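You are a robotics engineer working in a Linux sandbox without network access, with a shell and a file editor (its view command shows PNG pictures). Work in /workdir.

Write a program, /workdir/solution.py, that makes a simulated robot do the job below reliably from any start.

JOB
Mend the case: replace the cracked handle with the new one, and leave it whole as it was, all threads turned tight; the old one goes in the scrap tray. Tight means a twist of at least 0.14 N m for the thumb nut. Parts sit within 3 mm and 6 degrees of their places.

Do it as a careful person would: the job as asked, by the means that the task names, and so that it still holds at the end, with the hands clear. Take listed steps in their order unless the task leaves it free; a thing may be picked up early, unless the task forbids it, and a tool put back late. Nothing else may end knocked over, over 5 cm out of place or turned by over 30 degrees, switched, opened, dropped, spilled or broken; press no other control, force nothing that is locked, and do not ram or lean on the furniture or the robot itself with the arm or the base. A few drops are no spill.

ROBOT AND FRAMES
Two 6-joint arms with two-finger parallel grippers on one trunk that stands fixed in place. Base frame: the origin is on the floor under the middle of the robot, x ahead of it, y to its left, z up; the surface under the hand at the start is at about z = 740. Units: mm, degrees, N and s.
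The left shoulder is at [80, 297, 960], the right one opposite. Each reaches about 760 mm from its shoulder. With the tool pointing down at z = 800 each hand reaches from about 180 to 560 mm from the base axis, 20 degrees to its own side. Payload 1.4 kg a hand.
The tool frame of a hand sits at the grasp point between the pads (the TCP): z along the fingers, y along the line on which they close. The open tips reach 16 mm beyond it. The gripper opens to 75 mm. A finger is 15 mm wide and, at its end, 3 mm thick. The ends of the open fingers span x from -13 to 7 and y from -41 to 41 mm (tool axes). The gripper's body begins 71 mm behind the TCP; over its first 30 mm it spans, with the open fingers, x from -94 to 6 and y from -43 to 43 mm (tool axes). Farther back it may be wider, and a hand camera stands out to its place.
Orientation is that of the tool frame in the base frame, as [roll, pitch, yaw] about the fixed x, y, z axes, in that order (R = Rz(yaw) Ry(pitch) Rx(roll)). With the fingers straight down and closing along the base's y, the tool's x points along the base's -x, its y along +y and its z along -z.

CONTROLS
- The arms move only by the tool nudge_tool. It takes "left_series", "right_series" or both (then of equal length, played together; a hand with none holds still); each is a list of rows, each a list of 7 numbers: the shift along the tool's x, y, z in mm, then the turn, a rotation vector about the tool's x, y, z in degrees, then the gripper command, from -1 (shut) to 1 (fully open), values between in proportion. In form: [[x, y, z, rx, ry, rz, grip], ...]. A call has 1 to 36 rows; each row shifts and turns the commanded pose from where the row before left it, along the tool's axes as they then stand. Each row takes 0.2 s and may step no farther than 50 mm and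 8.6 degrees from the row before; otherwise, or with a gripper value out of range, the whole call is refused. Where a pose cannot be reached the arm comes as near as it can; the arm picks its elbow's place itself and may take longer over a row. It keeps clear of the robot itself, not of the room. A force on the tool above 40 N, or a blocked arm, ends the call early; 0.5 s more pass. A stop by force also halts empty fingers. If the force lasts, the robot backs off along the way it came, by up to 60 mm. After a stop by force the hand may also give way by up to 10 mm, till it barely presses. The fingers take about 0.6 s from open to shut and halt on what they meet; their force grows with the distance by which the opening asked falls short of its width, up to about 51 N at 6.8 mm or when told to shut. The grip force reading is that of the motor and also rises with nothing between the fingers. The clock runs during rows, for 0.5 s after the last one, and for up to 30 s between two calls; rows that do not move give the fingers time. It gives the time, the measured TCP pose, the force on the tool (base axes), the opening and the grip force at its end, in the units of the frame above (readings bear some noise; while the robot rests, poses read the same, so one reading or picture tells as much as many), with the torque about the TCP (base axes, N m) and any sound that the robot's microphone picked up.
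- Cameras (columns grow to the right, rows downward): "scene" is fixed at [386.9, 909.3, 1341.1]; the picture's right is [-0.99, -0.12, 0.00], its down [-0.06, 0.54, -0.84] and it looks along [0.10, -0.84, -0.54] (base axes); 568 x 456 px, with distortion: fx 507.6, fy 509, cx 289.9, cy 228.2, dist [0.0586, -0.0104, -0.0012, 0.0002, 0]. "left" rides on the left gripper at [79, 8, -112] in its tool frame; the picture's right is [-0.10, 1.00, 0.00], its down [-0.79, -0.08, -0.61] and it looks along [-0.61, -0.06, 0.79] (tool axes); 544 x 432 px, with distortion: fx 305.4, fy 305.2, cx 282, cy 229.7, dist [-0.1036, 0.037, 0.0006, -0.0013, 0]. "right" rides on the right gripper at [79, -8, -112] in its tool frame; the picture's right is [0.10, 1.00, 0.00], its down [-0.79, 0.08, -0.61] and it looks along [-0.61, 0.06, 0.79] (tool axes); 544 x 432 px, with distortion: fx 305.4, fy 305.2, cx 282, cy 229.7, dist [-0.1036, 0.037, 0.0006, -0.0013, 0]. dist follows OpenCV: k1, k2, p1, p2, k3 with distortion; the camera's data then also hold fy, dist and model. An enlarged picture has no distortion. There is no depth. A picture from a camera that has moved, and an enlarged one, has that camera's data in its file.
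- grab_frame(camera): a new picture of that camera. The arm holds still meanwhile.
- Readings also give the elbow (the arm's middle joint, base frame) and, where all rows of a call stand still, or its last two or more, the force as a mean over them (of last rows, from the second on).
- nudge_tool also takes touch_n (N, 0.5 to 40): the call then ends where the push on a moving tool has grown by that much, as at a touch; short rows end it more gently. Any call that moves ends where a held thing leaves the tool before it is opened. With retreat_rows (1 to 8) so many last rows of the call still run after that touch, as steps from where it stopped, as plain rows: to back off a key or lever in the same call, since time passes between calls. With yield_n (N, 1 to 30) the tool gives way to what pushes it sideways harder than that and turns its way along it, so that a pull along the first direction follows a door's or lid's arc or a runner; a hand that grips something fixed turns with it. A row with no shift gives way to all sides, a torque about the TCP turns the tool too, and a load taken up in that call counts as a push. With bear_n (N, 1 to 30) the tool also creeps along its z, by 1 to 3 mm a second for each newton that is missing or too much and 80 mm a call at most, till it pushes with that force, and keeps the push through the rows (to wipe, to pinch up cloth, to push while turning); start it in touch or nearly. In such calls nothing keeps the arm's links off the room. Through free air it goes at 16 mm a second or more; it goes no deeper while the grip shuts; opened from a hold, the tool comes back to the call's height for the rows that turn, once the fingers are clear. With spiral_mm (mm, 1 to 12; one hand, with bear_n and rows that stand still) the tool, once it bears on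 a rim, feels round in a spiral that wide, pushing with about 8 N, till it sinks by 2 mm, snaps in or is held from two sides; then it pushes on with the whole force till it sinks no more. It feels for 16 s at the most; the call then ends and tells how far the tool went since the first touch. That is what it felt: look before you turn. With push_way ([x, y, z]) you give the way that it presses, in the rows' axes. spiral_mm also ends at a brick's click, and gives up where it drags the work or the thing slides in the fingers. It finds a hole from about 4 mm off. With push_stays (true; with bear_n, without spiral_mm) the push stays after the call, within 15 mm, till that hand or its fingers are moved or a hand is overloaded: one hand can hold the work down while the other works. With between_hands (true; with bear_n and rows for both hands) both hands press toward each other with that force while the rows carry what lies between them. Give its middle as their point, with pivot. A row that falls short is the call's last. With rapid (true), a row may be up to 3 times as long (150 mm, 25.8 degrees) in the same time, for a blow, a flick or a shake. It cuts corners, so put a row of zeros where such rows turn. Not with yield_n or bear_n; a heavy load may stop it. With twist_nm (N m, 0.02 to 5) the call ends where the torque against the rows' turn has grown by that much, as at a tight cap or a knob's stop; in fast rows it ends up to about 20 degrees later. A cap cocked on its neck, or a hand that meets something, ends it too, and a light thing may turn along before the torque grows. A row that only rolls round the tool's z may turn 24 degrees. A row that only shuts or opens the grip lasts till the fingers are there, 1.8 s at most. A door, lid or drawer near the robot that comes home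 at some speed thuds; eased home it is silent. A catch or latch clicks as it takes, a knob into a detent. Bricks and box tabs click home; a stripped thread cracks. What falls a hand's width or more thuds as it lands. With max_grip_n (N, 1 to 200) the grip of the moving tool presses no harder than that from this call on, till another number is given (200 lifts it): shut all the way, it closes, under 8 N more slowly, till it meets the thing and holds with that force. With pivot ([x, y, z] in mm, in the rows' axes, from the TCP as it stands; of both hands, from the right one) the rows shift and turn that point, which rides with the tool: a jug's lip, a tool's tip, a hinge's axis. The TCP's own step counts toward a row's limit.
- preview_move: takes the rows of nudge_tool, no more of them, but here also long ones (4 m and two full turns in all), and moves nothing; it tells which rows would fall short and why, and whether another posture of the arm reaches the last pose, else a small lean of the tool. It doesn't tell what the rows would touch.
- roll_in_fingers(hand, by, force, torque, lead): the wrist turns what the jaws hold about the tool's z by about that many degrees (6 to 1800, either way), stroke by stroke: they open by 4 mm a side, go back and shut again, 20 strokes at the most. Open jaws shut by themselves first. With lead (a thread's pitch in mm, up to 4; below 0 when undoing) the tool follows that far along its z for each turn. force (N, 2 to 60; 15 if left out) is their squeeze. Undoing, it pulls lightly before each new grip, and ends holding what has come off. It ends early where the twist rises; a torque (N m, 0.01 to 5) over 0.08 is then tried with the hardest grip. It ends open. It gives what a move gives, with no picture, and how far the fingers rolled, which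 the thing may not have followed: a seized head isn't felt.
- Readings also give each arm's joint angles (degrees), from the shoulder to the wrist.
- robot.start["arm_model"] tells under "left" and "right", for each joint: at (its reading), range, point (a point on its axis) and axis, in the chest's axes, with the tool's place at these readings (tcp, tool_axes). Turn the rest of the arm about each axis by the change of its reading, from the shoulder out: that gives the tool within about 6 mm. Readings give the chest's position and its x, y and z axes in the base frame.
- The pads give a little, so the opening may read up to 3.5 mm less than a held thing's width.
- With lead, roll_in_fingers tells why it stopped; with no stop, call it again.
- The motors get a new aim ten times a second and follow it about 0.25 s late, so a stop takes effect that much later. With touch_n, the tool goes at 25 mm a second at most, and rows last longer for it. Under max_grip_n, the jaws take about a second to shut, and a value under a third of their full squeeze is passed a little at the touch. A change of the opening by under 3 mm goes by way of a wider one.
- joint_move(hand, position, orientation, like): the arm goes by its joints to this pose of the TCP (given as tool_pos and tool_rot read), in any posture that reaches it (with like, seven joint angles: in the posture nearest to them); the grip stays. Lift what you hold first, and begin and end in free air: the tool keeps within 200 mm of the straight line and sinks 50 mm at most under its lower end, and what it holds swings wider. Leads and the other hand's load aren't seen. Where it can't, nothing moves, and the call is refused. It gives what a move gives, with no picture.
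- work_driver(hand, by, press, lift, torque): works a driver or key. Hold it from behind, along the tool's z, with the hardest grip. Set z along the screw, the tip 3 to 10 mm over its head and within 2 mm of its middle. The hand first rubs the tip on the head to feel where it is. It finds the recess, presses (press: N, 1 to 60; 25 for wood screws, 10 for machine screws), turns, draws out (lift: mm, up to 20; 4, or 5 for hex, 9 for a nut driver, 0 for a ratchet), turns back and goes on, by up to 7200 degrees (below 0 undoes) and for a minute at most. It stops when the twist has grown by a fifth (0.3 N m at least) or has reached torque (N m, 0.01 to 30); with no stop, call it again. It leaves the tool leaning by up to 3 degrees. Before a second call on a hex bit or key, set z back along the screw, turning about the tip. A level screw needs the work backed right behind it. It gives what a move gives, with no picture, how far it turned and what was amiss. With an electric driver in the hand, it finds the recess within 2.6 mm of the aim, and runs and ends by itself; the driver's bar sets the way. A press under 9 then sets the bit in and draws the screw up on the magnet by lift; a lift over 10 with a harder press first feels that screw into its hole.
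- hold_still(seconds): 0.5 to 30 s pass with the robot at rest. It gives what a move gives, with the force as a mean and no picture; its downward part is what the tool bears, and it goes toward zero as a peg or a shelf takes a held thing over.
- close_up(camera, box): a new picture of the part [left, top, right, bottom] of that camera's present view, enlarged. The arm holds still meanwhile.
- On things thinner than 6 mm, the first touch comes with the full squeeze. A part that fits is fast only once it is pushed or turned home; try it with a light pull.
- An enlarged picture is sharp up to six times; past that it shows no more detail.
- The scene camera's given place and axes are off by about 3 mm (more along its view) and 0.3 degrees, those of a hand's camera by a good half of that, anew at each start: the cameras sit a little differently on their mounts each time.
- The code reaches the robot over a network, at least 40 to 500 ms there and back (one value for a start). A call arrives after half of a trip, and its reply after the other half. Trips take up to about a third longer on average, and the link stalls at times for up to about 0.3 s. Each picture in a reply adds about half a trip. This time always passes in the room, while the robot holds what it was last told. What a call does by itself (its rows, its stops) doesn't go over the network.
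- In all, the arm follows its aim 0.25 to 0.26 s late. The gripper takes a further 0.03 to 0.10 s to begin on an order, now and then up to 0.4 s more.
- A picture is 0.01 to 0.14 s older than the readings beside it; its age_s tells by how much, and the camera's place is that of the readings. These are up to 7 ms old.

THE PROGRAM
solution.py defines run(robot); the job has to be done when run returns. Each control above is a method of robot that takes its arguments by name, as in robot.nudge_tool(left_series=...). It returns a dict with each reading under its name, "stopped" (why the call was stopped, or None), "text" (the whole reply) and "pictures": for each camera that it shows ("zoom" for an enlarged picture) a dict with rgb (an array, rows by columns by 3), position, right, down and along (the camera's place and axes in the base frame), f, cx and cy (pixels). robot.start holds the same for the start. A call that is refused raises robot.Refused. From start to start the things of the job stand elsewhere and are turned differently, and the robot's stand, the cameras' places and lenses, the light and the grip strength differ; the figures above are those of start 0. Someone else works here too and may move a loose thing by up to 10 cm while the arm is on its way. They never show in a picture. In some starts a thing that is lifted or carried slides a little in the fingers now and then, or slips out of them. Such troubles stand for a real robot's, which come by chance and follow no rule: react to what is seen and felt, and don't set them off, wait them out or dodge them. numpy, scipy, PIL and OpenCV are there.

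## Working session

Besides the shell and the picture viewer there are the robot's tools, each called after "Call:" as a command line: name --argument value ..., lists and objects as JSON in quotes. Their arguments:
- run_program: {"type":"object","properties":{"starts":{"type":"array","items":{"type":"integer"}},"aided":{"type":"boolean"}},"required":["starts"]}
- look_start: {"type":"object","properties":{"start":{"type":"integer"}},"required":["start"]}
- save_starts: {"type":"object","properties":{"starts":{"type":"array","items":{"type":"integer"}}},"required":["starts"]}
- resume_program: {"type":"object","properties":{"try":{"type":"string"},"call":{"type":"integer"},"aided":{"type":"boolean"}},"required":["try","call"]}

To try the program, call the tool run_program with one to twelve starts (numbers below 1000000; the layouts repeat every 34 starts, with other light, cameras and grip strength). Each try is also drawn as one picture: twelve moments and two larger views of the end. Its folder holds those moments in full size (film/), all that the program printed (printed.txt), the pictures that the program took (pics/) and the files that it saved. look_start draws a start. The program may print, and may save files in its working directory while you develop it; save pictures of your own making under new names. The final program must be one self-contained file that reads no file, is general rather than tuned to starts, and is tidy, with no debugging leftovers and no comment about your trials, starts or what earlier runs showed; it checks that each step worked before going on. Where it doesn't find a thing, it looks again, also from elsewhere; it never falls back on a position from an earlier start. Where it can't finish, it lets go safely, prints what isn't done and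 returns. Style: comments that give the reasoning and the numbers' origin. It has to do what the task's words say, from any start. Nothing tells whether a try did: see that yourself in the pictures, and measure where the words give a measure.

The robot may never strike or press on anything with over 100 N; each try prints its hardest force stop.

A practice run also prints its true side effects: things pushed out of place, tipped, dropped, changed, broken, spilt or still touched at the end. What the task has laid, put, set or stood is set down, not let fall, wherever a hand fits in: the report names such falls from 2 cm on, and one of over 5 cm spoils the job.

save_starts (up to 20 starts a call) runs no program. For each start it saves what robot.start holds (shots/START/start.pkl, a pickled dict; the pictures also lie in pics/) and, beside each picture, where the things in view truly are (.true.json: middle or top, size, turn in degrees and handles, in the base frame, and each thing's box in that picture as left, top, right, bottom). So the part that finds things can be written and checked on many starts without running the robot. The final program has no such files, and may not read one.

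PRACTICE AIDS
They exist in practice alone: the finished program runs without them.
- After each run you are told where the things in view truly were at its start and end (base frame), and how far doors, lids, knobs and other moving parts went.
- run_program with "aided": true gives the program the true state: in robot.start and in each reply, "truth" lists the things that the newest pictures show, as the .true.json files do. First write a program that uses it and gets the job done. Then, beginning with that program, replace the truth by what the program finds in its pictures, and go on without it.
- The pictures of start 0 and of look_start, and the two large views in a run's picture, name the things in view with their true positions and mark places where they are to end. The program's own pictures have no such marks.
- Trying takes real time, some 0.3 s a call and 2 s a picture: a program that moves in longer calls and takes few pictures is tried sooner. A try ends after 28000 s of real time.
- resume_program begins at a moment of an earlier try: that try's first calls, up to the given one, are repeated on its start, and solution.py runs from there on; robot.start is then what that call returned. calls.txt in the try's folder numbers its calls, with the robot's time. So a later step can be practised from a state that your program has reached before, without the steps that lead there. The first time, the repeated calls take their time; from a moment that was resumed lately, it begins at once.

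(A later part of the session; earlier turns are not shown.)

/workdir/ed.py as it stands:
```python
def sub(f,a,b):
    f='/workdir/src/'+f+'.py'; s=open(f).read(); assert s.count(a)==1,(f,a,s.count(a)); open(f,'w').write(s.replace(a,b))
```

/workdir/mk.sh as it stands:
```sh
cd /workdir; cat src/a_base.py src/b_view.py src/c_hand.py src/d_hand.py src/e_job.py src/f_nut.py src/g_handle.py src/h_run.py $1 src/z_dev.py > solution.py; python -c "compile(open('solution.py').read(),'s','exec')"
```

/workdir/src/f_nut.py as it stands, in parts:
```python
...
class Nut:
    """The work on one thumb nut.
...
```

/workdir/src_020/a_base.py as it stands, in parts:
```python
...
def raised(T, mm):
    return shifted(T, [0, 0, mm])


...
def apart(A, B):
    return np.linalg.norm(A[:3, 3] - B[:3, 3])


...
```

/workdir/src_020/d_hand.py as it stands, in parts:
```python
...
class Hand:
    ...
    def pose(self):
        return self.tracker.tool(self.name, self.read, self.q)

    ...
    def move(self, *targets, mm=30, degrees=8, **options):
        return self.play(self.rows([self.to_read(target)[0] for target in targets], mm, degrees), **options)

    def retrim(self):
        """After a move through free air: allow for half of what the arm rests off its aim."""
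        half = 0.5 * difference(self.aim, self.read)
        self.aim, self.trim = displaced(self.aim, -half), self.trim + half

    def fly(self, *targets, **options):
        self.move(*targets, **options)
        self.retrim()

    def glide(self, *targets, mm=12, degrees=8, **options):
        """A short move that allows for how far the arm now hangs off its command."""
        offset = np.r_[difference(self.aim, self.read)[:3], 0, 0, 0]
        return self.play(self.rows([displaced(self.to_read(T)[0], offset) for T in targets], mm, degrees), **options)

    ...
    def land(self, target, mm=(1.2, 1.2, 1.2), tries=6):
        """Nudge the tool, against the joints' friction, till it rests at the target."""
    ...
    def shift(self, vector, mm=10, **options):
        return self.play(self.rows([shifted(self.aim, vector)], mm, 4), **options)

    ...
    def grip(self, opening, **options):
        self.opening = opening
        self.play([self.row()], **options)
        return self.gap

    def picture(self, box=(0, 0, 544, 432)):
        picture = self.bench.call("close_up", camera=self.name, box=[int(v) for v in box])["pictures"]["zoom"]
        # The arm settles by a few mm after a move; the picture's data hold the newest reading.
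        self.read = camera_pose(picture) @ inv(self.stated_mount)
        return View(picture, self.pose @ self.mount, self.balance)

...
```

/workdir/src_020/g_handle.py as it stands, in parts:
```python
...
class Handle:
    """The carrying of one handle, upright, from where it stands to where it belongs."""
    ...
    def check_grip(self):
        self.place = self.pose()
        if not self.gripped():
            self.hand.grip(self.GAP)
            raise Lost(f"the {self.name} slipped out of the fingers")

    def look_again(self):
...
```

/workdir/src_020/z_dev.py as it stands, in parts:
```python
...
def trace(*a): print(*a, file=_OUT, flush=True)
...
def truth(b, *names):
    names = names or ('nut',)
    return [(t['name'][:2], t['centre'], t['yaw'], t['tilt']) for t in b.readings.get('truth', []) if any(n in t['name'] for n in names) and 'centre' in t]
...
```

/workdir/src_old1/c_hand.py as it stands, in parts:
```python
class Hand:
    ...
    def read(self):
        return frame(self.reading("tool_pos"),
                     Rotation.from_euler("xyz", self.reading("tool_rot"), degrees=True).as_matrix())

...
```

Call:
run_program --starts '[122,123,124,125,127,128,132,133,134,150,170,176]'

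```text
start 122: the program ran to its end; ended at 681 s after 405 calls; force stops 0; side effects: none; picture: runs/021_start122/film.png
truly, at the start (base frame, mm): handle middle [439.0, 264.0, 765.0], turned -161.0 degrees; thumb nut middle [415.0, 150.0, 853.0], turned -90.0 degrees; thumb nut middle [415.0, -50.0, 853.0], turned -90.0 degrees; cracked handle middle [415.0, 50.0, 865.0], turned -90.0 degrees; scrap tray top [365.0, -195.0, 744.0], turned -90.0 degrees; case middle [413.0, 50.0, 796.0], turned -90.0 degrees; scrap tray middle [365.0, -195.0, 755.0], turned -90.0 degrees; leather ring middle [305.0, -390.0, 746.0], turned -90.0 degrees; leather ring middle [385.0, -390.0, 746.0], turned -90.0 degrees; steel washer middle [465.0, -382.0, 744.0], turned -90.0 degrees
truly, at the end (base frame, mm): handle middle [415.0, 50.0, 865.0], turned 90.0 degrees; thumb nut middle [414.0, 150.0, 853.0], turned -86.0 degrees; thumb nut middle [415.0, -50.0, 853.0], turned -88.0 degrees; cracked handle middle [364.0, -196.0, 769.0], turned 180.0 degrees; scrap tray top [365.0, -195.0, 744.0], turned -90.0 degrees; leather ring middle [305.0, -390.0, 746.0], turned -90.0 degrees; scrap tray middle [365.0, -195.0, 755.0], turned -90.0 degrees; leather ring middle [385.0, -390.0, 746.0], turned -90.0 degrees; rubber end cap middle [290.0, -475.0, 759.0], turned -90.0 degrees; plug stand middle [290.0, -475.0, 748.0], turned -90.0 degrees; leather ring middle [370.0, -465.0, 746.0], turned -90.0 degrees; steel washer middle [465.0, -382.0, 744.0], turned -90.0 degrees; maul head middle [460.0, -465.0, 770.0], turned -90.0 degrees; case middle [413.0, 50.0, 796.0], turned -90.0 degrees; maul core middle [415.0, -610.0, 850.0], turned -90.0 degrees
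The case is mended.

start 123: the program ran to its end; ended at 926 s after 486 calls; force stops 0; side effects: none; picture: runs/021_start123/film.png
truly, at the start (base frame, mm): handle middle [515.0, 303.0, 765.0], turned 7.0 degrees; thumb nut middle [515.0, 150.0, 853.0], turned -90.0 degrees; thumb nut middle [515.0, -50.0, 853.0], turned -90.0 degrees; cracked handle middle [515.0, 50.0, 865.0], turned -90.0 degrees; scrap tray top [465.0, -195.0, 744.0], turned -90.0 degrees; scrap tray middle [465.0, -195.0, 755.0], turned -90.0 degrees; case middle [513.0, 50.0, 796.0], turned -90.0 degrees; leather ring middle [405.0, -390.0, 746.0], turned -90.0 degrees; leather ring middle [485.0, -390.0, 746.0], turned -90.0 degrees; rubber end cap middle [390.0, -475.0, 759.0], turned -90.0 degrees; plug stand middle [390.0, -475.0, 748.0], turned -90.0 degrees; steel washer middle [565.0, -382.0, 744.0], turned -90.0 degrees
truly, at the end (base frame, mm): handle middle [514.0, 49.0, 865.0], turned -90.0 degrees; thumb nut middle [514.0, 150.0, 853.0], turned -42.0 degrees; thumb nut middle [514.0, -50.0, 853.0], turned -24.0 degrees; cracked handle middle [473.0, -192.0, 769.0], turned -180.0 degrees; scrap tray top [465.0, -195.0, 744.0], turned -90.0 degrees; leather ring middle [405.0, -390.0, 746.0], turned -90.0 degrees; rubber end cap middle [390.0, -475.0, 759.0], turned -90.0 degrees; plug stand middle [390.0, -475.0, 748.0], turned -90.0 degrees; scrap tray middle [465.0, -195.0, 755.0], turned -90.0 degrees; leather ring middle [485.0, -390.0, 746.0], turned -90.0 degrees; leather ring middle [470.0, -465.0, 746.0], turned -90.0 degrees; steel washer middle [565.0, -382.0, 744.0], turned -90.0 degrees; case middle [512.0, 50.0, 796.0], turned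 -90.0 degrees; maul head middle [560.0, -465.0, 770.0], turned -90.0 degrees; maul core middle [515.0, -610.0, 850.0], turned -90.0 degrees
The case is mended.

start 124: the program ran to its end; ended at 744 s after 445 calls; force stops 0; side effects: none; picture: runs/021_start124/film.png
truly, at the start (base frame, mm): handle middle [364.0, 315.0, 765.0], turned 5.0 degrees; thumb nut middle [465.0, 200.0, 853.0], turned -90.0 degrees; thumb nut middle [465.0, 0.0, 853.0], turned -90.0 degrees; cracked handle middle [465.0, 100.0, 865.0], turned -90.0 degrees; scrap tray top [415.0, -145.0, 744.0], turned -90.0 degrees; case middle [463.0, 100.0, 796.0], turned -90.0 degrees; scrap tray middle [415.0, -145.0, 755.0], turned -90.0 degrees; leather ring middle [355.0, -340.0, 746.0], turned -90.0 degrees; leather ring middle [435.0, -340.0, 746.0], turned -90.0 degrees; rubber end cap middle [340.0, -425.0, 759.0], turned -90.0 degrees; plug stand middle [340.0, -425.0, 748.0], turned -90.0 degrees; steel washer middle [515.0, -332.0, 744.0], turned -90.0 degrees
truly, at the end (base frame, mm): handle middle [465.0, 102.0, 865.0], turned -90.0 degrees; thumb nut middle [464.0, 201.0, 853.0], turned -86.0 degrees; thumb nut middle [465.0, 1.0, 853.0], turned -33.0 degrees; cracked handle middle [415.0, -141.0, 769.0], turned -180.0 degrees; scrap tray top [415.0, -145.0, 744.0], turned -90.0 degrees; leather ring middle [355.0, -340.0, 746.0], turned -90.0 degrees; rubber end cap middle [340.0, -425.0, 759.0], turned -90.0 degrees; plug stand middle [340.0, -425.0, 748.0], turned -90.0 degrees; leather ring middle [435.0, -340.0, 746.0], turned -90.0 degrees; leather ring middle [420.0, -415.0, 746.0], turned -90.0 degrees; scrap tray middle [415.0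, -145.0, 755.0], turned -90.0 degrees; case middle [463.0, 101.0, 796.0], turned -90.0 degrees; maul head middle [510.0, -415.0, 770.0], turned -90.0 degrees; steel washer middle [515.0, -332.0, 744.0], turned -90.0 degrees; maul core middle [465.0, -560.0, 850.0], turned -90.0 degrees
the new handle is no longer where it was seen; looking for it.
The case is mended.

start 125: the program ran to its end; ended at 843 s after 506 calls; force stops 0; side effects: none; picture: runs/021_start125/film.png
truly, at the start (base frame, mm): handle middle [494.0, 320.0, 765.0], turned 8.0 degrees; thumb nut middle [515.0, 200.0, 853.0], turned -90.0 degrees; thumb nut middle [515.0, 0.0, 853.0], turned -90.0 degrees; cracked handle middle [515.0, 100.0, 865.0], turned -90.0 degrees; scrap tray top [465.0, -145.0, 744.0], turned -90.0 degrees; case middle [513.0, 100.0, 796.0], turned -90.0 degrees; scrap tray middle [465.0, -145.0, 755.0], turned -90.0 degrees; leather ring middle [405.0, -340.0, 746.0], turned -90.0 degrees; leather ring middle [485.0, -340.0, 746.0], turned -90.0 degrees
truly, at the end (base frame, mm): handle middle [514.0, 99.0, 865.0], turned -90.0 degrees; thumb nut middle [513.0, 200.0, 853.0], turned -70.0 degrees; thumb nut middle [513.0, 0.0, 853.0], turned -73.0 degrees; cracked handle middle [463.0, -150.0, 769.0], turned -1.0 degrees; scrap tray top [465.0, -145.0, 744.0], turned -90.0 degrees; leather ring middle [405.0, -340.0, 746.0], turned -90.0 degrees; rubber end cap middle [390.0, -425.0, 759.0], turned -90.0 degrees; plug stand middle [390.0, -425.0, 748.0], turned -90.0 degrees; leather ring middle [485.0, -340.0, 746.0], turned -90.0 degrees; leather ring middle [470.0, -415.0, 746.0], turned -90.0 degrees; scrap tray middle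 [465.0, -145.0, 755.0], turned -90.0 degrees; case middle [512.0, 100.0, 796.0], turned -90.0 degrees; steel washer middle [565.0, -332.0, 744.0], turned -90.0 degrees; maul core middle [515.0, -560.0, 850.0], turned -90.0 degrees
The case is mended.

start 127: the program ran to its end; ended at 696 s after 372 calls; force stops 0; side effects: none; picture: runs/021_start127/film.png
truly, at the start (base frame, mm): handle middle [439.0, 380.0, 765.0], turned -168.0 degrees; thumb nut middle [415.0, 200.0, 853.0], turned -90.0 degrees; thumb nut middle [415.0, 0.0, 853.0], turned -90.0 degrees; cracked handle middle [415.0, 100.0, 865.0], turned -90.0 degrees; scrap tray top [365.0, -145.0, 744.0], turned -90.0 degrees; case middle [413.0, 100.0, 796.0], turned -90.0 degrees; scrap tray middle [365.0, -145.0, 755.0], turned -90.0 degrees; leather ring middle [305.0, -340.0, 746.0], turned -90.0 degrees; leather ring middle [385.0, -340.0, 746.0], turned -90.0 degrees; steel washer middle [465.0, -332.0, 744.0], turned -90.0 degrees
truly, at the end (base frame, mm): handle middle [413.0, 102.0, 865.0], turned 90.0 degrees; thumb nut middle [413.0, 201.0, 853.0], turned -74.0 degrees; thumb nut middle [415.0, 1.0, 853.0], turned -84.0 degrees; cracked handle middle [363.0, -144.0, 769.0], turned -180.0 degrees; scrap tray top [365.0, -145.0, 744.0], turned -90.0 degrees; leather ring middle [305.0, -340.0, 746.0], turned -90.0 degrees; rubber end cap middle [290.0, -425.0, 759.0], turned -90.0 degrees; leather ring middle [385.0, -340.0, 746.0], turned -90.0 degrees; plug stand middle [290.0, -425.0, 748.0], turned -90.0 degrees; leather ring middle [370.0, -415.0, 746.0], turned -90.0 degrees; scrap tray middle [365.0, -145.0, 755.0], turned -90.0 degrees;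 maul head middle [460.0, -415.0, 770.0], turned -90.0 degrees; case middle [413.0, 101.0, 796.0], turned -90.0 degrees; steel washer middle [465.0, -332.0, 744.0], turned -90.0 degrees; maul core middle [415.0, -560.0, 850.0], turned -90.0 degrees
The case is mended.

start 128: the program ran to its end; ended at 913 s after 534 calls; force stops 0; side effects: none; picture: runs/021_start128/film.png
truly, at the start (base frame, mm): handle middle [411.0, 348.0, 765.0], turned -160.0 degrees; thumb nut middle [515.0, 200.0, 853.0], turned -90.0 degrees; thumb nut middle [515.0, 0.0, 853.0], turned -90.0 degrees; cracked handle middle [515.0, 100.0, 865.0], turned -90.0 degrees; scrap tray top [465.0, -145.0, 744.0], turned -90.0 degrees; case middle [513.0, 100.0, 796.0], turned -90.0 degrees; scrap tray middle [465.0, -145.0, 755.0], turned -90.0 degrees; leather ring middle [405.0, -340.0, 746.0], turned -90.0 degrees; leather ring middle [485.0, -340.0, 746.0], turned -90.0 degrees; rubber end cap middle [390.0, -425.0, 759.0], turned -90.0 degrees
truly, at the end (base frame, mm): handle middle [513.0, 101.0, 865.0], turned 89.0 degrees; thumb nut middle [514.0, 200.0, 853.0], turned -35.0 degrees; thumb nut middle [512.0, 0.0, 853.0], turned -72.0 degrees; cracked handle middle [471.0, -142.0, 769.0], turned -179.0 degrees; scrap tray top [465.0, -145.0, 744.0], turned -90.0 degrees; leather ring middle [405.0, -340.0, 746.0], turned -90.0 degrees; rubber end cap middle [390.0, -425.0, 759.0], turned -90.0 degrees; plug stand middle [390.0, -425.0, 748.0], turned -90.0 degrees; leather ring middle [485.0, -340.0, 746.0], turned -90.0 degrees; leather ring middle [470.0, -415.0, 746.0], turned -90.0 degrees; scrap tray middle [465.0, -145.0, 755.0], turned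 -90.0 degrees; case middle [511.0, 100.0, 796.0], turned -91.0 degrees; steel washer middle [565.0, -332.0, 744.0], turned -90.0 degrees; maul core middle [515.0, -560.0, 850.0], turned -90.0 degrees
The case is mended.

start 132: the program ran to its end; ended at 656 s after 374 calls; force stops 0; side effects: none; picture: runs/021_start132/film.png
truly, at the start (base frame, mm): handle middle [348.0, 170.0, 765.0], turned 158.0 degrees; thumb nut middle [415.0, 50.0, 853.0], turned -90.0 degrees; thumb nut middle [415.0, -150.0, 853.0], turned -90.0 degrees; cracked handle middle [415.0, -50.0, 865.0], turned -90.0 degrees; scrap tray top [365.0, -295.0, 744.0], turned -90.0 degrees; scrap tray middle [365.0, -295.0, 755.0], turned -90.0 degrees; case middle [413.0, -50.0, 796.0], turned -90.0 degrees; leather ring middle [305.0, -490.0, 746.0], turned -90.0 degrees; leather ring middle [385.0, -490.0, 746.0], turned -90.0 degrees; steel washer middle [465.0, -482.0, 744.0], turned -90.0 degrees; leaflet middle [694.0, -71.0, 873.0], turned -97.0 degrees; rubber end cap middle [290.0, -575.0, 759.0], turned -90.0 degrees; leather ring middle [370.0, -565.0, 746.0], turned -90.0 degrees; maul head middle [460.0, -565.0, 770.0], turned -90.0 degrees; plug stand middle [290.0, -575.0, 748.0], turned -90.0 degrees
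truly, at the end (base frame, mm): handle middle [414.0, -51.0, 865.0], turned 90.0 degrees; thumb nut middle [414.0, 50.0, 853.0], turned -77.0 degrees; thumb nut middle [413.0, -150.0, 853.0], turned -74.0 degrees; cracked handle middle [363.0, -297.0, 769.0], turned 180.0 degrees; scrap tray top [365.0, -295.0, 744.0], turned -90.0 degrees; scrap tray middle [365.0, -295.0, 755.0], turned -90.0 degrees; leather ring middle [305.0, -490.0, 746.0], turned -90.0 degrees; leather ring middle [385.0, -490.0, 746.0], turned -90.0 degrees; case middle [412.0, -50.0, 796.0], turned -90.0 degrees; rubber end cap middle [290.0, -575.0, 759.0], turned -90.0 degrees; steel washer middle [465.0, -482.0, 744.0], turned -90.0 degrees; plug stand middle [290.0, -575.0, 748.0], turned -90.0 degrees; leather ring middle [370.0, -565.0, 746.0], turned -90.0 degrees; maul head middle [460.0, -565.0, 770.0], turned -90.0 degrees
The case is mended.

start 133: the program ran to its end; ended at 741 s after 423 calls; force stops 0; side effects: none; picture: runs/021_start133/film.png
truly, at the start (base frame, mm): handle middle [369.0, 372.0, 765.0], turned 21.0 degrees; thumb nut middle [465.0, 200.0, 853.0], turned -90.0 degrees; thumb nut middle [465.0, 0.0, 853.0], turned -90.0 degrees; cracked handle middle [465.0, 100.0, 865.0], turned -90.0 degrees; scrap tray top [415.0, -145.0, 744.0], turned -90.0 degrees; scrap tray middle [415.0, -145.0, 755.0], turned -90.0 degrees; case middle [463.0, 100.0, 796.0], turned -90.0 degrees; leather ring middle [355.0, -340.0, 746.0], turned -90.0 degrees; leather ring middle [435.0, -340.0, 746.0], turned -90.0 degrees; rubber end cap middle [340.0, -425.0, 759.0], turned -90.0 degrees; steel washer middle [515.0, -332.0, 744.0], turned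 -90.0 degrees; plug stand middle [340.0, -425.0, 748.0], turned -90.0 degrees
truly, at the end (base frame, mm): handle middle [465.0, 101.0, 865.0], turned -90.0 degrees; thumb nut middle [464.0, 201.0, 853.0], turned -126.0 degrees; thumb nut middle [465.0, 1.0, 853.0], turned -31.0 degrees; cracked handle middle [417.0, -144.0, 769.0], turned -180.0 degrees; scrap tray top [415.0, -145.0, 744.0], turned -90.0 degrees; leather ring middle [355.0, -340.0, 746.0], turned -90.0 degrees; rubber end cap middle [340.0, -425.0, 759.0], turned -90.0 degrees; plug stand middle [340.0, -425.0, 748.0], turned -90.0 degrees; leather ring middle [435.0, -340.0, 746.0], turned -90.0 degrees; leather ring middle [420.0, -415.0, 746.0], turned -90.0 degrees; scrap tray middle [415.0, -145.0, 755.0], turned -90.0 degrees; case middle [463.0, 101.0, 796.0], turned -90.0 degrees; maul head middle [510.0, -415.0, 770.0], turned -90.0 degrees; steel washer middle [515.0, -332.0, 744.0], turned -90.0 degrees; maul core middle [465.0, -560.0, 850.0], turned -90.0 degrees
The case is mended.

start 134: the program ran to its end; ended at 799 s after 375 calls; force stops 0; side effects: none; picture: runs/021_start134/film.png
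truly, at the start (base frame, mm): handle middle [396.0, 277.0, 765.0], turned -16.0 degrees; thumb nut middle [415.0, 150.0, 853.0], turned -90.0 degrees; thumb nut middle [415.0, -50.0, 853.0], turned -90.0 degrees; cracked handle middle [415.0, 50.0, 865.0], turned -90.0 degrees; scrap tray top [365.0, -195.0, 744.0], turned -90.0 degrees; case middle [413.0, 50.0, 796.0], turned -90.0 degrees; scrap tray middle [365.0, -195.0, 755.0], turned -90.0 degrees; leather ring middle [305.0, -390.0, 746.0], turned -90.0 degrees; leather ring middle [385.0, -390.0, 746.0], turned -90.0 degrees; steel washer middle [465.0, -382.0, 744.0], turned -90.0 degrees; leaflet middle [685.0, -19.0, 873.0], turned -84.0 degrees; leather ring middle [370.0, -465.0, 746.0], turned -90.0 degrees; plug stand middle [290.0, -475.0, 748.0], turned -90.0 degrees; maul head middle [460.0, -465.0, 770.0], turned -90.0 degrees
truly, at the end (base frame, mm): handle middle [414.0, 51.0, 865.0], turned -90.0 degrees; thumb nut middle [414.0, 150.0, 853.0], turned -86.0 degrees; thumb nut middle [414.0, -50.0, 853.0], turned -75.0 degrees; cracked handle middle [366.0, -194.0, 769.0], turned 180.0 degrees; scrap tray top [365.0, -195.0, 744.0], turned -90.0 degrees; leather ring middle [305.0, -390.0, 746.0], turned -90.0 degrees; scrap tray middle [365.0, -195.0, 755.0], turned -90.0 degrees; leather ring middle [385.0, -390.0, 746.0], turned -90.0 degrees; rubber end cap middle [290.0, -475.0, 759.0], turned -90.0 degrees; plug stand middle [290.0, -475.0, 748.0], turned -90.0 degrees; leather ring middle [370.0, -465.0, 746.0], turned -90.0 degrees; steel washer middle [465.0, -382.0, 744.0], turned -90.0 degrees; maul head middle [460.0, -465.0, 770.0], turned -90.0 degrees; case middle [413.0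, 50.0, 796.0], turned -90.0 degrees; maul core middle [415.0, -610.0, 850.0], turned -90.0 degrees
The case is mended.

start 150: the program ran to its end; ended at 806 s after 484 calls; force stops 0; side effects: none; picture: runs/021_start150/film.png
truly, at the start (base frame, mm): handle middle [517.0, 345.0, 765.0], turned 139.0 degrees; thumb nut middle [515.0, 200.0, 853.0], turned -90.0 degrees; thumb nut middle [515.0, 0.0, 853.0], turned -90.0 degrees; cracked handle middle [515.0, 100.0, 865.0], turned -90.0 degrees; scrap tray top [465.0, -145.0, 744.0], turned -90.0 degrees; scrap tray middle [465.0, -145.0, 755.0], turned -90.0 degrees; case middle [513.0, 100.0, 796.0], turned -90.0 degrees; leather ring middle [405.0, -340.0, 746.0], turned -90.0 degrees; leather ring middle [485.0, -340.0, 746.0], turned -90.0 degrees; rubber end cap middle [390.0, -425.0, 759.0], turned -90.0 degrees
truly, at the end (base frame, mm): handle middle [514.0, 100.0, 865.0], turned 90.0 degrees; thumb nut middle [514.0, 200.0, 853.0], turned -68.0 degrees; thumb nut middle [515.0, 0.0, 853.0], turned -71.0 degrees; cracked handle middle [472.0, -141.0, 769.0], turned 180.0 degrees; scrap tray top [465.0, -145.0, 744.0], turned -90.0 degrees; leather ring middle [405.0, -340.0, 746.0], turned -90.0 degrees; rubber end cap middle [390.0, -425.0, 759.0], turned -90.0 degrees; plug stand middle [390.0, -425.0, 748.0], turned -90.0 degrees; leather ring middle [485.0, -340.0, 746.0], turned -90.0 degrees; leather ring middle [470.0, -415.0, 746.0], turned -90.0 degrees; scrap tray middle [465.0, -145.0, 755.0], turned -90.0 degrees; case middle [513.0, 100.0, 796.0], turned -90.0 degrees; maul head middle [560.0, -415.0, 770.0], turned -90.0 degrees; steel washer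 middle [565.0, -332.0, 744.0], turned -90.0 degrees; maul core middle [515.0, -560.0, 850.0], turned -90.0 degrees
The case is mended.

start 170: the program ran to its end; ended at 912 s after 440 calls; force stops 0; side effects: none; picture: runs/021_start170/film.png
truly, at the start (base frame, mm): handle middle [548.0, 412.0, 765.0], turned 152.0 degrees; thumb nut middle [515.0, 250.0, 853.0], turned -90.0 degrees; thumb nut middle [515.0, 50.0, 853.0], turned -90.0 degrees; cracked handle middle [515.0, 150.0, 865.0], turned -90.0 degrees; scrap tray top [465.0, -95.0, 744.0], turned -90.0 degrees; case middle [513.0, 150.0, 796.0], turned -90.0 degrees; scrap tray middle [465.0, -95.0, 755.0], turned -90.0 degrees; leather ring middle [405.0, -290.0, 746.0], turned -90.0 degrees; leather ring middle [485.0, -290.0, 746.0], turned -90.0 degrees; rubber end cap middle [390.0, -375.0, 759.0], turned -90.0 degrees
truly, at the end (base frame, mm): handle middle [512.0, 150.0, 865.0], turned 90.0 degrees; thumb nut middle [513.0, 250.0, 853.0], turned -91.0 degrees; thumb nut middle [513.0, 50.0, 853.0], turned -35.0 degrees; cracked handle middle [464.0, -98.0, 769.0], turned -1.0 degrees; scrap tray top [465.0, -95.0, 744.0], turned -90.0 degrees; rubber end cap middle [390.0, -375.0, 759.0], turned -90.0 degrees; leather ring middle [405.0, -290.0, 746.0], turned -90.0 degrees; plug stand middle [390.0, -375.0, 748.0], turned -90.0 degrees; leather ring middle [470.0, -365.0, 746.0], turned -90.0 degrees; leather ring middle [485.0, -290.0, 746.0], turned -90.0 degrees; case middle [511.0, 150.0, 796.0], turned -90.0 degrees; maul core middle [515.0, -510.0, 850.0], turned -90.0 degrees; maul head middle [560.0, -365.0, 770.0], turned -90.0 degrees;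 scrap tray middle [465.0, -95.0, 755.0], turned -90.0 degrees; steel washer middle [565.0, -282.0, 744.0], turned -90.0 degrees
The case is mended.

start 176: the program ran to its end; ended at 979 s after 570 calls; force stops 0; side effects: none; picture: runs/021_start176/film.png
truly, at the start (base frame, mm): handle middle [470.0, 377.0, 765.0], turned 16.0 degrees; thumb nut middle [515.0, 250.0, 853.0], turned -90.0 degrees; thumb nut middle [515.0, 50.0, 853.0], turned -90.0 degrees; cracked handle middle [515.0, 150.0, 865.0], turned -90.0 degrees; scrap tray top [465.0, -95.0, 744.0], turned -90.0 degrees; scrap tray middle [465.0, -95.0, 755.0], turned -90.0 degrees; case middle [513.0, 150.0, 796.0], turned -90.0 degrees; leather ring middle [405.0, -290.0, 746.0], turned -90.0 degrees; leather ring middle [485.0, -290.0, 746.0], turned -90.0 degrees; rubber end cap middle [390.0, -375.0, 759.0], turned -90.0 degrees; plug stand middle [390.0, -375.0, 748.0], turned -90.0 degrees; leather ring middle [470.0, -365.0, 746.0], turned -90.0 degrees; steel washer middle [565.0, -282.0, 744.0], turned -90.0 degrees
truly, at the end (base frame, mm): handle middle [513.0, 151.0, 865.0], turned -90.0 degrees; thumb nut middle [514.0, 250.0, 853.0], turned -40.0 degrees; thumb nut middle [514.0, 50.0, 853.0], turned -84.0 degrees; cracked handle middle [461.0, -94.0, 769.0], turned -1.0 degrees; scrap tray top [465.0, -95.0, 744.0], turned -90.0 degrees; rubber end cap middle [390.0, -375.0, 759.0], turned -90.0 degrees; leather ring middle [405.0, -290.0, 746.0], turned -90.0 degrees; plug stand middle [390.0, -375.0, 748.0], turned -90.0 degrees; leather ring middle [470.0, -365.0, 746.0], turned -90.0 degrees; leather ring middle [485.0, -290.0, 746.0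], turned -90.0 degrees; case middle [513.0, 150.0, 796.0], turned -90.0 degrees; maul core middle [515.0, -510.0, 850.0], turned -90.0 degrees; maul head middle [560.0, -365.0, 770.0], turned -90.0 degrees; scrap tray middle [465.0, -95.0, 755.0], turned -90.0 degrees; steel washer middle [565.0, -282.0, 744.0], turned -90.0 degrees
The case is mended.
```

```bash
cd /workdir && for s in 123 124 133 128 122; do echo "== $s"; grep -E -B1 '>> tighten|>> screw' runs/021_start$s/trace.txt | grep -v '^--' | sed -E "s/np.(int|float)64//g; s/ nudge_//; s/  +/ /g; s/\[[-0-9., ]*\] \[[-0-9., ]*\] F/F/; s/stopped in row ([0-9]+) \([a-z ]*\): /R\1 /; s/'rapid': (True|False), //" | grep -E -B3 'tighten' | cut -c1-150; done | head -80; ls runs | tr '\n' ' '
```

```text
== 123
#348 l {'twist_nm': 0.2, 'max_grip_n': 33} t 655.4 F [7.3, -1.8, 0.3] M 0.02 gap 19.2 31.0 
>> screw 7.555710063767274 True 0.00017045225688272175 19.2 []
#356 l {'twist_nm': 0.2} t 675.2 F [-7.9, 2.2, 0.2] M 0.16 gap 18.4 53.9 
>> tighten False 44.80856052219307 14.219447461618648 18.4 []
#359 l {'twist_nm': 0.2, 'max_grip_n': 33} t 681.1 F [-1.9, 1.1, -0.2] M -0.08 gap 18.9 32.2 R4 the torque grew by the amount asked; the commanded pos
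>> screw 7.324165790585669 False 0.8727363212980688 18.9 []
#365 l {'twist_nm': 0.2} t 689.4 F [0.1, 0.0, 0.1] M -0.02 gap 18.7 54.3 R4 the torque grew by the amount asked; the commanded pose is now the measure
>> tighten True 1.135977861107249 0.7633894723231727 18.7 []
--
#461 r {'twist_nm': 0.2, 'max_grip_n': 33} t 888.0 F [0.6, 0.8, -0.7] M -0.05 gap 18.9 31.3 R8 the torque grew by the amount asked; the commanded pose
>> screw 7.254153220700432 False 0.4530110678706287 18.9 []
#468 r {'twist_nm': 0.2} t 897.6 F [-1.1, -1.7, -0.4] M -0.03 gap 18.7 54.3 R4 the torque grew by the amount asked; the commanded pose is now the meas
>> tighten True 1.2827158832686147 0.30087866750489134 18.7 []
#482 l {'twist_nm': 0.2} t 918.9 F [2.4, -0.4, -0.6] M 0.02 gap 18.9 53.9 R4 the torque grew by the amount asked; the commanded pose is now the measur
>> tighten True 0.28733577466911076 0.133001405845512 18.9 []
== 124
#316 l {'twist_nm': 0.2, 'max_grip_n': 33} t 528.0 F [6.5, -2.0, 1.9] M 0.12 gap 18.9 30.4 
>> screw 7.457449029339257 True 0.0061480604914771675 18.9 []
#322 l {'twist_nm': 0.2} t 535.9 F [-0.9, 0.5, -0.5] M -0.01 gap 18.6 52.1 R4 the torque grew by the amount asked; the commanded pose is now the measu
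>> tighten True -0.3413059742268576 0.3557872321658495 18.6 []
--
#407 r {'twist_nm': 0.2, 'max_grip_n': 33} t 690.3 F [5.7, 7.0, 2.8] M 0.05 gap 19.1 29.6 
>> screw 7.568754878787169 True 0.0024614531716835586 19.1 []
#414 r {'twist_nm': 0.2} t 706.2 F [-2.9, -1.6, 0.0] M 0.04 gap 18.9 52.1 
>> tighten False 44.3535516201544 14.329956122255084 18.9 []
#419 r {'twist_nm': 0.2, 'max_grip_n': 33} t 713.7 F [-1.5, -0.3, 0.1] M -0.02 gap 18.7 30.5 R5 the torque grew by the amount asked; the commanded pos
>> screw 7.2 False 0.7460199661783042 18.7 []
#426 r {'twist_nm': 0.2} t 720.3 F [-2.0, -1.7, 0.0] M -0.08 gap 18.5 52.1 R4 the torque grew by the amount asked; the commanded pose is now the measu
>> tighten True 0.1432053374626352 0.5315504033969098 18.5 []
#441 l {'twist_nm': 0.2} t 738.5 F [-0.1, 0.4, 1.2] M 0.03 gap 18.6 51.6 R4 the torque grew by the amount asked; the commanded pose is now the measure
>> tighten True -0.0070109353237368666 0.2070319533120868 18.6 []
== 133
#308 l {'twist_nm': 0.2, 'max_grip_n': 33} t 518.5 F [-3.6, -0.1, -1.1] M 0.05 gap 18.9 30.2 
>> screw 7.458569772359459 True 0.002149305473286276 18.9 []
#315 l {'twist_nm': 0.2} t 536.9 F [-0.4, -0.1, -0.3] M 0.02 gap 18.3 53.7 R4 the torque grew by the amount asked; the commanded pose is now the measu
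>> tighten True 37.13274528198269 0.9992820984779716 18.3 []
--
#384 r {'twist_nm': 0.2, 'max_grip_n': 33} t 682.3 F [7.7, 7.1, 2.5] M 0.09 gap 19.2 31.0 
>> screw 7.5587227298564725 True 0.0016528402726588556 19.2 []
#391 r {'twist_nm': 0.2} t 699.9 F [-0.5, -0.3, 2.1] M 0.12 gap 18.5 53.9 
>> tighten False 44.85148874137135 14.369507702984263 18.5 []
#397 r {'twist_nm': 0.2, 'max_grip_n': 33} t 708.2 F [-3.2, -2.6, 0.9] M -0.06 gap 18.5 29.7 R4 the torque grew by the amount asked; the commanded pos
>> screw 7.2 False 0.8054087482965252 18.5 []
#403 r {'twist_nm': 0.2} t 715.7 F [-0.7, -0.4, -0.3] M -0.03 gap 18.4 53.7 R4 the torque grew by the amount asked; the commanded pose is now the meas
>> tighten True 5.173686966861901 0.30068849003334064 18.4 []
#419 l {'twist_nm': 0.2} t 735.4 F [0.6, 1.3, 0.5] M -0.08 gap 18.3 53.6 R4 the torque grew by the amount asked; the commanded pose is now the measure
>> tighten True 1.2206361252507625 0.39926623147705786 18.3 []
== 128
#389 l {'twist_nm': 0.2, 'max_grip_n': 33} t 635.6 F [-10.3, 1.2, -1.5] M 0.06 gap 18.6 29.9 
>> screw 7.606511913650093 True 0.0027219876464523434 18.6 []
#398 l {'twist_nm': 0.2} t 658.8 F [2.2, -1.3, 0.8] M 0.09 gap 18.6 52.1 
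>> tighten False 44.38863746001367 14.381181922375394 18.6 []
#403 l {'twist_nm': 0.2, 'max_grip_n': 33} t 666.4 F [0.2, 1.6, 4.6] M -0.05 gap 18.7 29.6 R4 the torque grew by the amount asked; the commanded pose 
>> screw 7.2 False 0.8286060055355218 18.7 []
#410 l {'twist_nm': 0.2} t 674.9 F [-1.3, 0.2, 0.4] M 0.02 gap 18.8 52.0 R4 the torque grew by the amount asked; the commanded pose is now the measure
>> tighten True 3.202624651249386 0.40062351018102516 18.8 []
--
#498 r {'twist_nm': 0.2, 'max_grip_n': 33} t 855.0 F [6.1, 6.3, 1.3] M 0.09 gap 18.4 28.8 
>> screw 7.47264148109907 True 0.004001667649039717 18.4 []
#505 r {'twist_nm': 0.2} t 871.7 F [4.3, 3.3, 0.4] M 0.04 gap 19.0 51.5 
>> tighten False 44.17704021659367 14.01530457163338 19.0 []
#508 r {'twist_nm': 0.2, 'max_grip_n': 33} t 878.0 F [-1.0, 0.2, -0.5] M -0.07 gap 18.7 28.4 R6 the torque grew by the amount asked; the commanded pos
>> screw 7.2 False 0.5486229299300899 18.7 []
#515 r {'twist_nm': 0.2} t 887.8 F [0.4, -0.5, 0.4] M -0.01 gap 18.9 52.5 R4 the torque grew by the amount asked; the commanded pose is now the measur
>> tighten True 4.78618171493329 0.25213513122051 18.9 []
#530 l {'twist_nm': 0.2} t 907.3 F [0.1, 0.3, -0.4] M 0.0 gap 18.7 51.9 R4 the torque grew by the amount asked; the commanded pose is now the measured
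>> tighten True 0.18141211912669486 0.08151279848623849 18.7 []
== 122
#282 l {'twist_nm': 0.2, 'max_grip_n': 33} t 475.7 F [0.1, 0.5, -0.2] M 0.06 gap 19.0 29.3 
>> screw 7.459285230887817 True 0.006173386676006842 19.0 []
#290 l {'twist_nm': 0.2} t 485.7 F [2.1, -0.9, 0.7] M 0.0 gap 18.9 53.6 R4 the torque grew by the amount asked; the commanded pose is now the measured
>> tighten True 0.8298812761750041 0.31260750436536977 18.9 []
--
#375 r {'twist_nm': 0.2, 'max_grip_n': 33} t 645.9 F [-1.0, -1.3, 0.1] M 0.1 gap 19.0 30.2 
>> screw 7.458637287323601 True 0.006367593974932291 19.0 []
#385 r {'twist_nm': 0.2} t 657.4 F [-1.3, -0.3, 0.4] M 0.0 gap 19.0 52.5 R4 the torque grew by the amount asked; the commanded pose is now the measure
>> tighten True 0.8288737466452201 0.22013533401850083 19.0 []
#401 l {'twist_nm': 0.2} t 675.8 F [-0.5, 0.2, 0.5] M -0.03 gap 18.6 52.7 R4 the torque grew by the amount asked; the commanded pose is now the measur
>> tighten True 0.2986750118612491 0.0843019569526593 18.6 []
003_start0 004_start2 005_start2 006_start2 007_start2 008_start2 009_start0 009_start1 009_start12 009_start14 009_start15 009_start24 009_start28 009_start3 009_start30 009_start7 009_start8 009_start9 010_start0 010_start14 010_start2 010_start8 011_start0 011_start14 011_start2 011_start8 012_start0 012_start14 012_start2 012_start8 013_start8 014_start34 014_start36 014_start42 014_start48 015_start34 015_start36 015_start42 015_start48 016_start36 016_start48 017_start35 017_start37 017_start41 017_start46 018_start37 018_start40 018_start44 018_start46 018_start48 018_start49 018_start58 018_start61 018_start62 018_start63 018_start67 018_start68 019_start1000 019_start104 019_start116 019_start141 019_start205 019_start333 019_start71 019_start74 019_start78 019_start83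 019_start96 019_start97 020_start106 020_start110 020_start111 020_start113 020_start115 020_start116 020_start118 020_start119 020_start120 020_start121 020_start37 020_start71 021_start122 021_start123 021_start124 021_start125 021_start127 021_start128 021_start132 021_start133 021_start134 021_start150 021_start170 021_start176 
```

```bash
cd /workdir && python - <<'E'
import re
Y={122:(-86,-88),123:(-42,-24),124:(-86,-33),125:(-70,-73),127:(-74,-84),128:(-35,-72),132:(-77,-74),133:(-126,-31),134:(-86,-75),150:(-68,-71),170:(-91,-35),176:(-40,-84)}
out=[]
for s,ys in Y.items():
    T=open(f'runs/021_start{s}/trace.txt').read()
    parts=re.split(r'== mark \d call \d+',T)
    for k,(off,on) in enumerate(((1,5),(2,6))):
        sp=lambda t:[(int(a),int(b)) for a,b in re.findall(r'>> plan \w+ thumb nut \w+ \((\d+), [^,]*, (\d+)\)',t)]
        n=parts[off].count('>> undo'); m=parts[on].count('>> screw')
        a,b=sp(parts[off])[-1],sp(parts[on])[-1]
        out.append((a[1],b[1],s,k,'tilt',a[0],'undo strokes',n,'=',n*a[1],'screw',m+1,'=',(m+1)*b[1],'yaw',ys[k],re.findall(r'>> tighten (\w+ [-\d]+)',parts[on])))
for o in sorted(out): print(*o)
E
```

```text
100 100 125 1 tilt 30 undo strokes 22 = 2200 screw 22 = 2200 yaw -73 ['False 44', 'True 0']
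100 100 128 1 tilt 30 undo strokes 22 = 2200 screw 22 = 2200 yaw -72 ['False 44', 'True 4']
100 100 150 1 tilt 30 undo strokes 22 = 2200 screw 22 = 2200 yaw -71 ['False 44', 'True 3']
100 100 176 1 tilt 30 undo strokes 22 = 2200 screw 22 = 2200 yaw -84 ['False 43', 'True 0']
140 140 123 0 tilt 20 undo strokes 16 = 2240 screw 16 = 2240 yaw -42 ['False 44', 'True 1']
140 140 123 1 tilt 30 undo strokes 16 = 2240 screw 16 = 2240 yaw -24 ['True 1']
140 140 124 1 tilt 20 undo strokes 16 = 2240 screw 16 = 2240 yaw -33 ['False 44', 'True 0']
140 140 133 1 tilt 20 undo strokes 16 = 2240 screw 16 = 2240 yaw -31 ['False 44', 'True 5']
140 140 170 1 tilt 30 undo strokes 16 = 2240 screw 15 = 2100 yaw -35 ['False 44', 'True 33']
140 140 176 0 tilt 20 undo strokes 16 = 2240 screw 16 = 2240 yaw -40 ['False 44', 'True 5']
160 150 128 0 tilt 15 undo strokes 14 = 2240 screw 15 = 2250 yaw -35 ['False 44', 'True 3']
180 200 170 0 tilt 10 undo strokes 12 = 2160 screw 11 = 2200 yaw -91 ['True 10']
200 180 127 1 tilt 10 undo strokes 11 = 2200 screw 12 = 2160 yaw -84 ['True 22']
200 200 122 0 tilt 10 undo strokes 11 = 2200 screw 11 = 2200 yaw -86 ['True 0']
200 200 122 1 tilt 10 undo strokes 11 = 2200 screw 11 = 2200 yaw -88 ['True 0']
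200 200 124 0 tilt 10 undo strokes 11 = 2200 screw 11 = 2200 yaw -86 ['True -0']
200 200 125 0 tilt 10 undo strokes 11 = 2200 screw 11 = 2200 yaw -70 ['True 5']
200 200 127 0 tilt 10 undo strokes 11 = 2200 screw 11 = 2200 yaw -74 ['True 5']
200 200 132 0 tilt 10 undo strokes 11 = 2200 screw 11 = 2200 yaw -77 ['True 0']
200 200 132 1 tilt 10 undo strokes 11 = 2200 screw 11 = 2200 yaw -74 ['True 1']
200 200 133 0 tilt 10 undo strokes 11 = 2200 screw 11 = 2200 yaw -126 ['True 37']
200 200 134 0 tilt 10 undo strokes 11 = 2200 screw 11 = 2200 yaw -86 ['True 0']
200 200 134 1 tilt 10 undo strokes 11 = 2200 screw 11 = 2200 yaw -75 ['True 5']
200 200 150 0 tilt 10 undo strokes 11 = 2200 screw 11 = 2200 yaw -68 ['True 11']
```

```bash
cd /workdir && grep -h -o -E "\[['\"][^]]*\]$" runs/02[01]_*/trace.txt | sed -E 's/[0-9.]+/N/g' | cut -c1-130 | sort | uniq -c | sort -rn | head -12; grep -h -o -E "stopped in row [0-9]+ \([a-z ]*\): [^;(]*" runs/02[01]_*/trace.txt | sed -E 's/[0-9.]+/N/g' | sort | uniq -c; for r in runs/021_*; do echo $r $(grep -c 'seams NONE' $r/trace.txt) $(grep -c TIPPED $r/trace.txt) $(grep -c '>> over' $r/trace.txt) $(grep -c '>> above' $r/trace.txt) $(grep -c '>> seek' $r/trace.txt) $(grep -m1 '>> held' $r/trace.txt | cut -c1-60) $(grep -E '>> (took|lifted|carried)' $r/trace.txt | awk '{print $3}'); done; grep -E '>> (seek|refit|plan new)|LOST' runs/021_start124/trace.txt
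```

```text
    117 ['stopped in row N (left hand): the torque grew by the amount asked; the commanded pose is now the measured one']
     75 ['stops so far: N, the hardest at N N']
     57 ['stopped in row N (right hand): the torque grew by the amount asked; the commanded pose is now the measured one']
     12 ['left hand out of reach, approached as far as the arm can: row N (row N: joint N at its end (N is at the shoulder); short by N mm
      6 ['right hand out of reach, approached as far as the arm can: row N (row N: joint N at its end (N is at the shoulder); short by N m
      2 ['stops so far: N, the hardest at N N', 'stopped in row N (right hand): the torque grew by the amount asked; the commanded pose is
      2 ['stops so far: N, the hardest at N N', 'stopped in row N (left hand): the torque grew by the amount asked; the commanded pose is 
      1 ['stops so far: N, the hardest at N N', 'stopped in row N (right hand): the force on the tool passed its limit at N N (the reading
      1 ["right hand out of reach, approached as far as the arm can: row N (row N: the arm can't take that pose from this posture; short b
    238 stopped in row N (left hand): the torque grew by the amount asked
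      2 stopped in row N (right hand): the force on the tool passed its limit at N N 
    118 stopped in row N (right hand): the torque grew by the amount asked
runs/021_start122 0 0 2 1 2 >> held [-0.27 -0.24 -0.55 1.05 -0.69 -0.13 -0.25] [0.24 0. 15.0 15.0 14.9 14.6 14.6 14.5
runs/021_start123 2 0 2 1 2 >> held [ 0.6 -1.25 -0.71 0.73 -0.45 -0.1 -0.88] [0.27 0. 14.5 14.5 14.5 14.6 14.6 14.6
runs/021_start124 1 1 2 1 3 >> held [ 1.21 -2.8 -0.27 0.78 -0.49 -0.04 0.74] [0.24 0. 14.6 14.6 14.6 14.5 14.5 14.5
runs/021_start125 1 0 2 1 2 >> held [ 0.53 -2.15 -0.31 0.66 -0.44 -0.25 -0.56] [0.27 0. 14.4 14.4 14.4 14.7 14.7 14.7
runs/021_start127 1 0 2 1 2 >> held [ 1.44 -1.65 -0.72 2.29 -0.21 -0.02 0.8 ] [0.24 0. 14.5 14.5 14.5 14.9 14.9 14.9
runs/021_start128 1 0 2 1 2 >> held [ 0.33 -1.26 -1.08 -0.14 -0.58 -0.12 -0.89] [0.24 0. 15.0 15.0 15.0 14.9 14.9 14.9
runs/021_start132 0 0 2 1 2 >> held [ 0.87 -0.27 -0.74 0.52 -0.6 -0.74 0.92] [0.24 0. 14.7 14.7 14.7 14.6 14.6 14.6
runs/021_start133 0 1 2 1 3 >> held [ 1.21 -1.15 -1.02 0.88 -0.49 -0.34 0.45] [0.24 0. 14.9 14.9 14.9 14.5 14.5 14.5
runs/021_start134 1 1 2 1 2 >> held [ 0.67 -3.06 -1.29 0.99 -0.62 -0.34 0.22] [0.26 0. 14.8 14.8 14.8 14.8 14.8 14.8
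runs/021_start150 1 0 2 1 2 >> held [ 2.31 -1.32 -1.23 2.11 -0.6 -0.34 2.59] [0.26 0. 14.8 14.8 14.8 14.6 14.6 14.6
runs/021_start170 0 1 2 1 2 >> held [ 1.46 -1.7 -2.47 0.7 -0.71 -0.13 -0.29] [0.26 0. 15.0 15.0 15.0 14.7 14.7 14.7
runs/021_start176 2 0 2 1 2 >> held [ 1.24 -0.68 -1.42 0.85 -0.64 -0.25 -0.82] [0.29 0. 14.6 14.6 14.6 14.7 14.7 14.7
>> seek find_tray [ 415.97 -144.02  740.  ] -0.009791416743918906 1.0
>> seek find_new_handle [363.12 315.34 740.  ] 4.876889829126495 1.0
>> plan new handle left 0 10 5
>> plan new handle left 0 10 5
>> refit [363.24 315.03 740.  ] 4.79113595439226 0.6862745098039216
>> refit [363.83 304.91 740.  ] 4.280566446204963 0.14705882352941177
== LOST the new handle is no longer where it was seen
>> seek find_new_handle [452.48 303.57 740.  ] 6.096064329040499 1.0
>> plan new handle left 0 10 5
>> plan new handle left 0 10 5
>> refit [453.73 303.36 740.  ] 6.008850666300129 0.6078431372549019
>> refit [453.11 303.73 740.  ] 5.962833758611534 0.6336633663366337
```

```bash
cd /workdir && python - <<'E'
from ed import sub
sub('g_handle', """            for height in (45, 0):
                start = self.look_again()
                if apart(start, planned) > 25:
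                    break
                hand.fly(raised(start @ self.grip, height), mm=20)
                hand.land(raised(start @ self.grip, height), mm=(2.5, 2.5, 2 + height), tries=4)
            else:
                hand.grip(0, max_grip_n=200)
""", """            for height in (45, 0):
                start = self.look_again()
                if apart(start, planned) > 25:
                    break
                hand.fly(raised(start @ self.grip, height), mm=20)
                hand.land(raised(start @ self.grip, height), mm=(2.5, 2.5, 2 + height), tries=4)
            else:
                start = self.look_again()
                hand.grip(0, max_grip_n=200)
""")
E
cat > inj.py <<'E'

import os, random
KINDS = os.environ.get('KINDS', 'ABCDEFGH')
def _pick(start):
    table = TABLE_OF_KINDS
    return table[int(abs(start['left_joint angles'][0] * 1000 + start['right_tool_pos'][1] * 77 + start['left_ft_force'][0] * 130 + start['right_ft_force'][1] * 310)) % len(table)]
TABLE_OF_KINDS = 'ABCDEFGH'
DONE = []
def _drop(o, kind):
    if not DONE and kind == _pick(o.bench.robot.start):
        DONE.append(1); print('INJECT', kind); trace('== INJECT', kind)
        o.hand.grip(30); o.hand.grip(0)
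        o.hand.picture(); trace('== after', truth(o.bench, 'nut', 'handle'))
_hc = Handle.carry
def _carry(self, goal):
    hand, route = self.hand, self.route(self.place, goal @ self.turn)
    new = self.name.startswith('new')
    if new and _pick(self.bench.robot.start) == 'A' and not DONE:
        hand.move(raised(hand.pose, 50)); _drop(self, 'A')
    hand.move(route[1] @ self.grip, mm=12)
    for _ in range(3):
        lack = self.CARRY_Z - self.pose()[2, 3]
        if lack > 3:
            hand.shift([0, 0, lack])
    _drop(self, 'B' if new else 'D')
    self.check_grip()
    if new and _pick(self.bench.robot.start) == 'H' and not DONE:
        hand.glide(*[T @ self.grip for T in route[2:4]], mm=25, degrees=6); _drop(self, 'H')
        hand.glide(*[T @ self.grip for T in route[4:-1]], mm=25, degrees=6)
    else:
        hand.glide(*[T @ self.grip for T in route[2:-1]], mm=25, degrees=6)
    hand.retrim()
    _drop(self, 'C' if new else 'E')
    self.check_grip()
Handle.carry = _carry
_nc = Nut.carry
def _ncarry(self, place, turn):
    _nc(self, place, turn); _drop(self, 'F' if turn == 0.5 else 'G')
Nut.carry = _ncarry
E
sed -i 's/^TABLE_OF_KINDS = .*/TABLE_OF_KINDS = "ABCDEFGH"/' inj.py
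cat > t52.py <<'E'
import pickle
for n in range(34):
    start=pickle.load(open(f'shots/{n}/start.pkl','rb'))
    print(n,'ABCDEFGH'[int(abs(start['left_joint angles'][0] * 1000 + start['right_tool_pos'][1] * 77 + start['left_ft_force'][0] * 130 + start['right_ft_force'][1] * 310)) % 8],end='; ')
E
python t52.py; sh mk.sh inj.py
```

```text
0 D; 1 D; 2 F; 3 E; 4 H; 5 C; 6 D; 7 G; 8 G; 9 F; 10 B; 11 A; 12 C; 13 F; 14 H; 15 A; 16 H; 17 G; 18 F; 19 A; 20 F; 21 G; 22 C; 23 G; 24 F; 25 D; 26 C; 27 C; 28 F; 29 G; 30 F; 31 F; 32 C; 33 E; 
```

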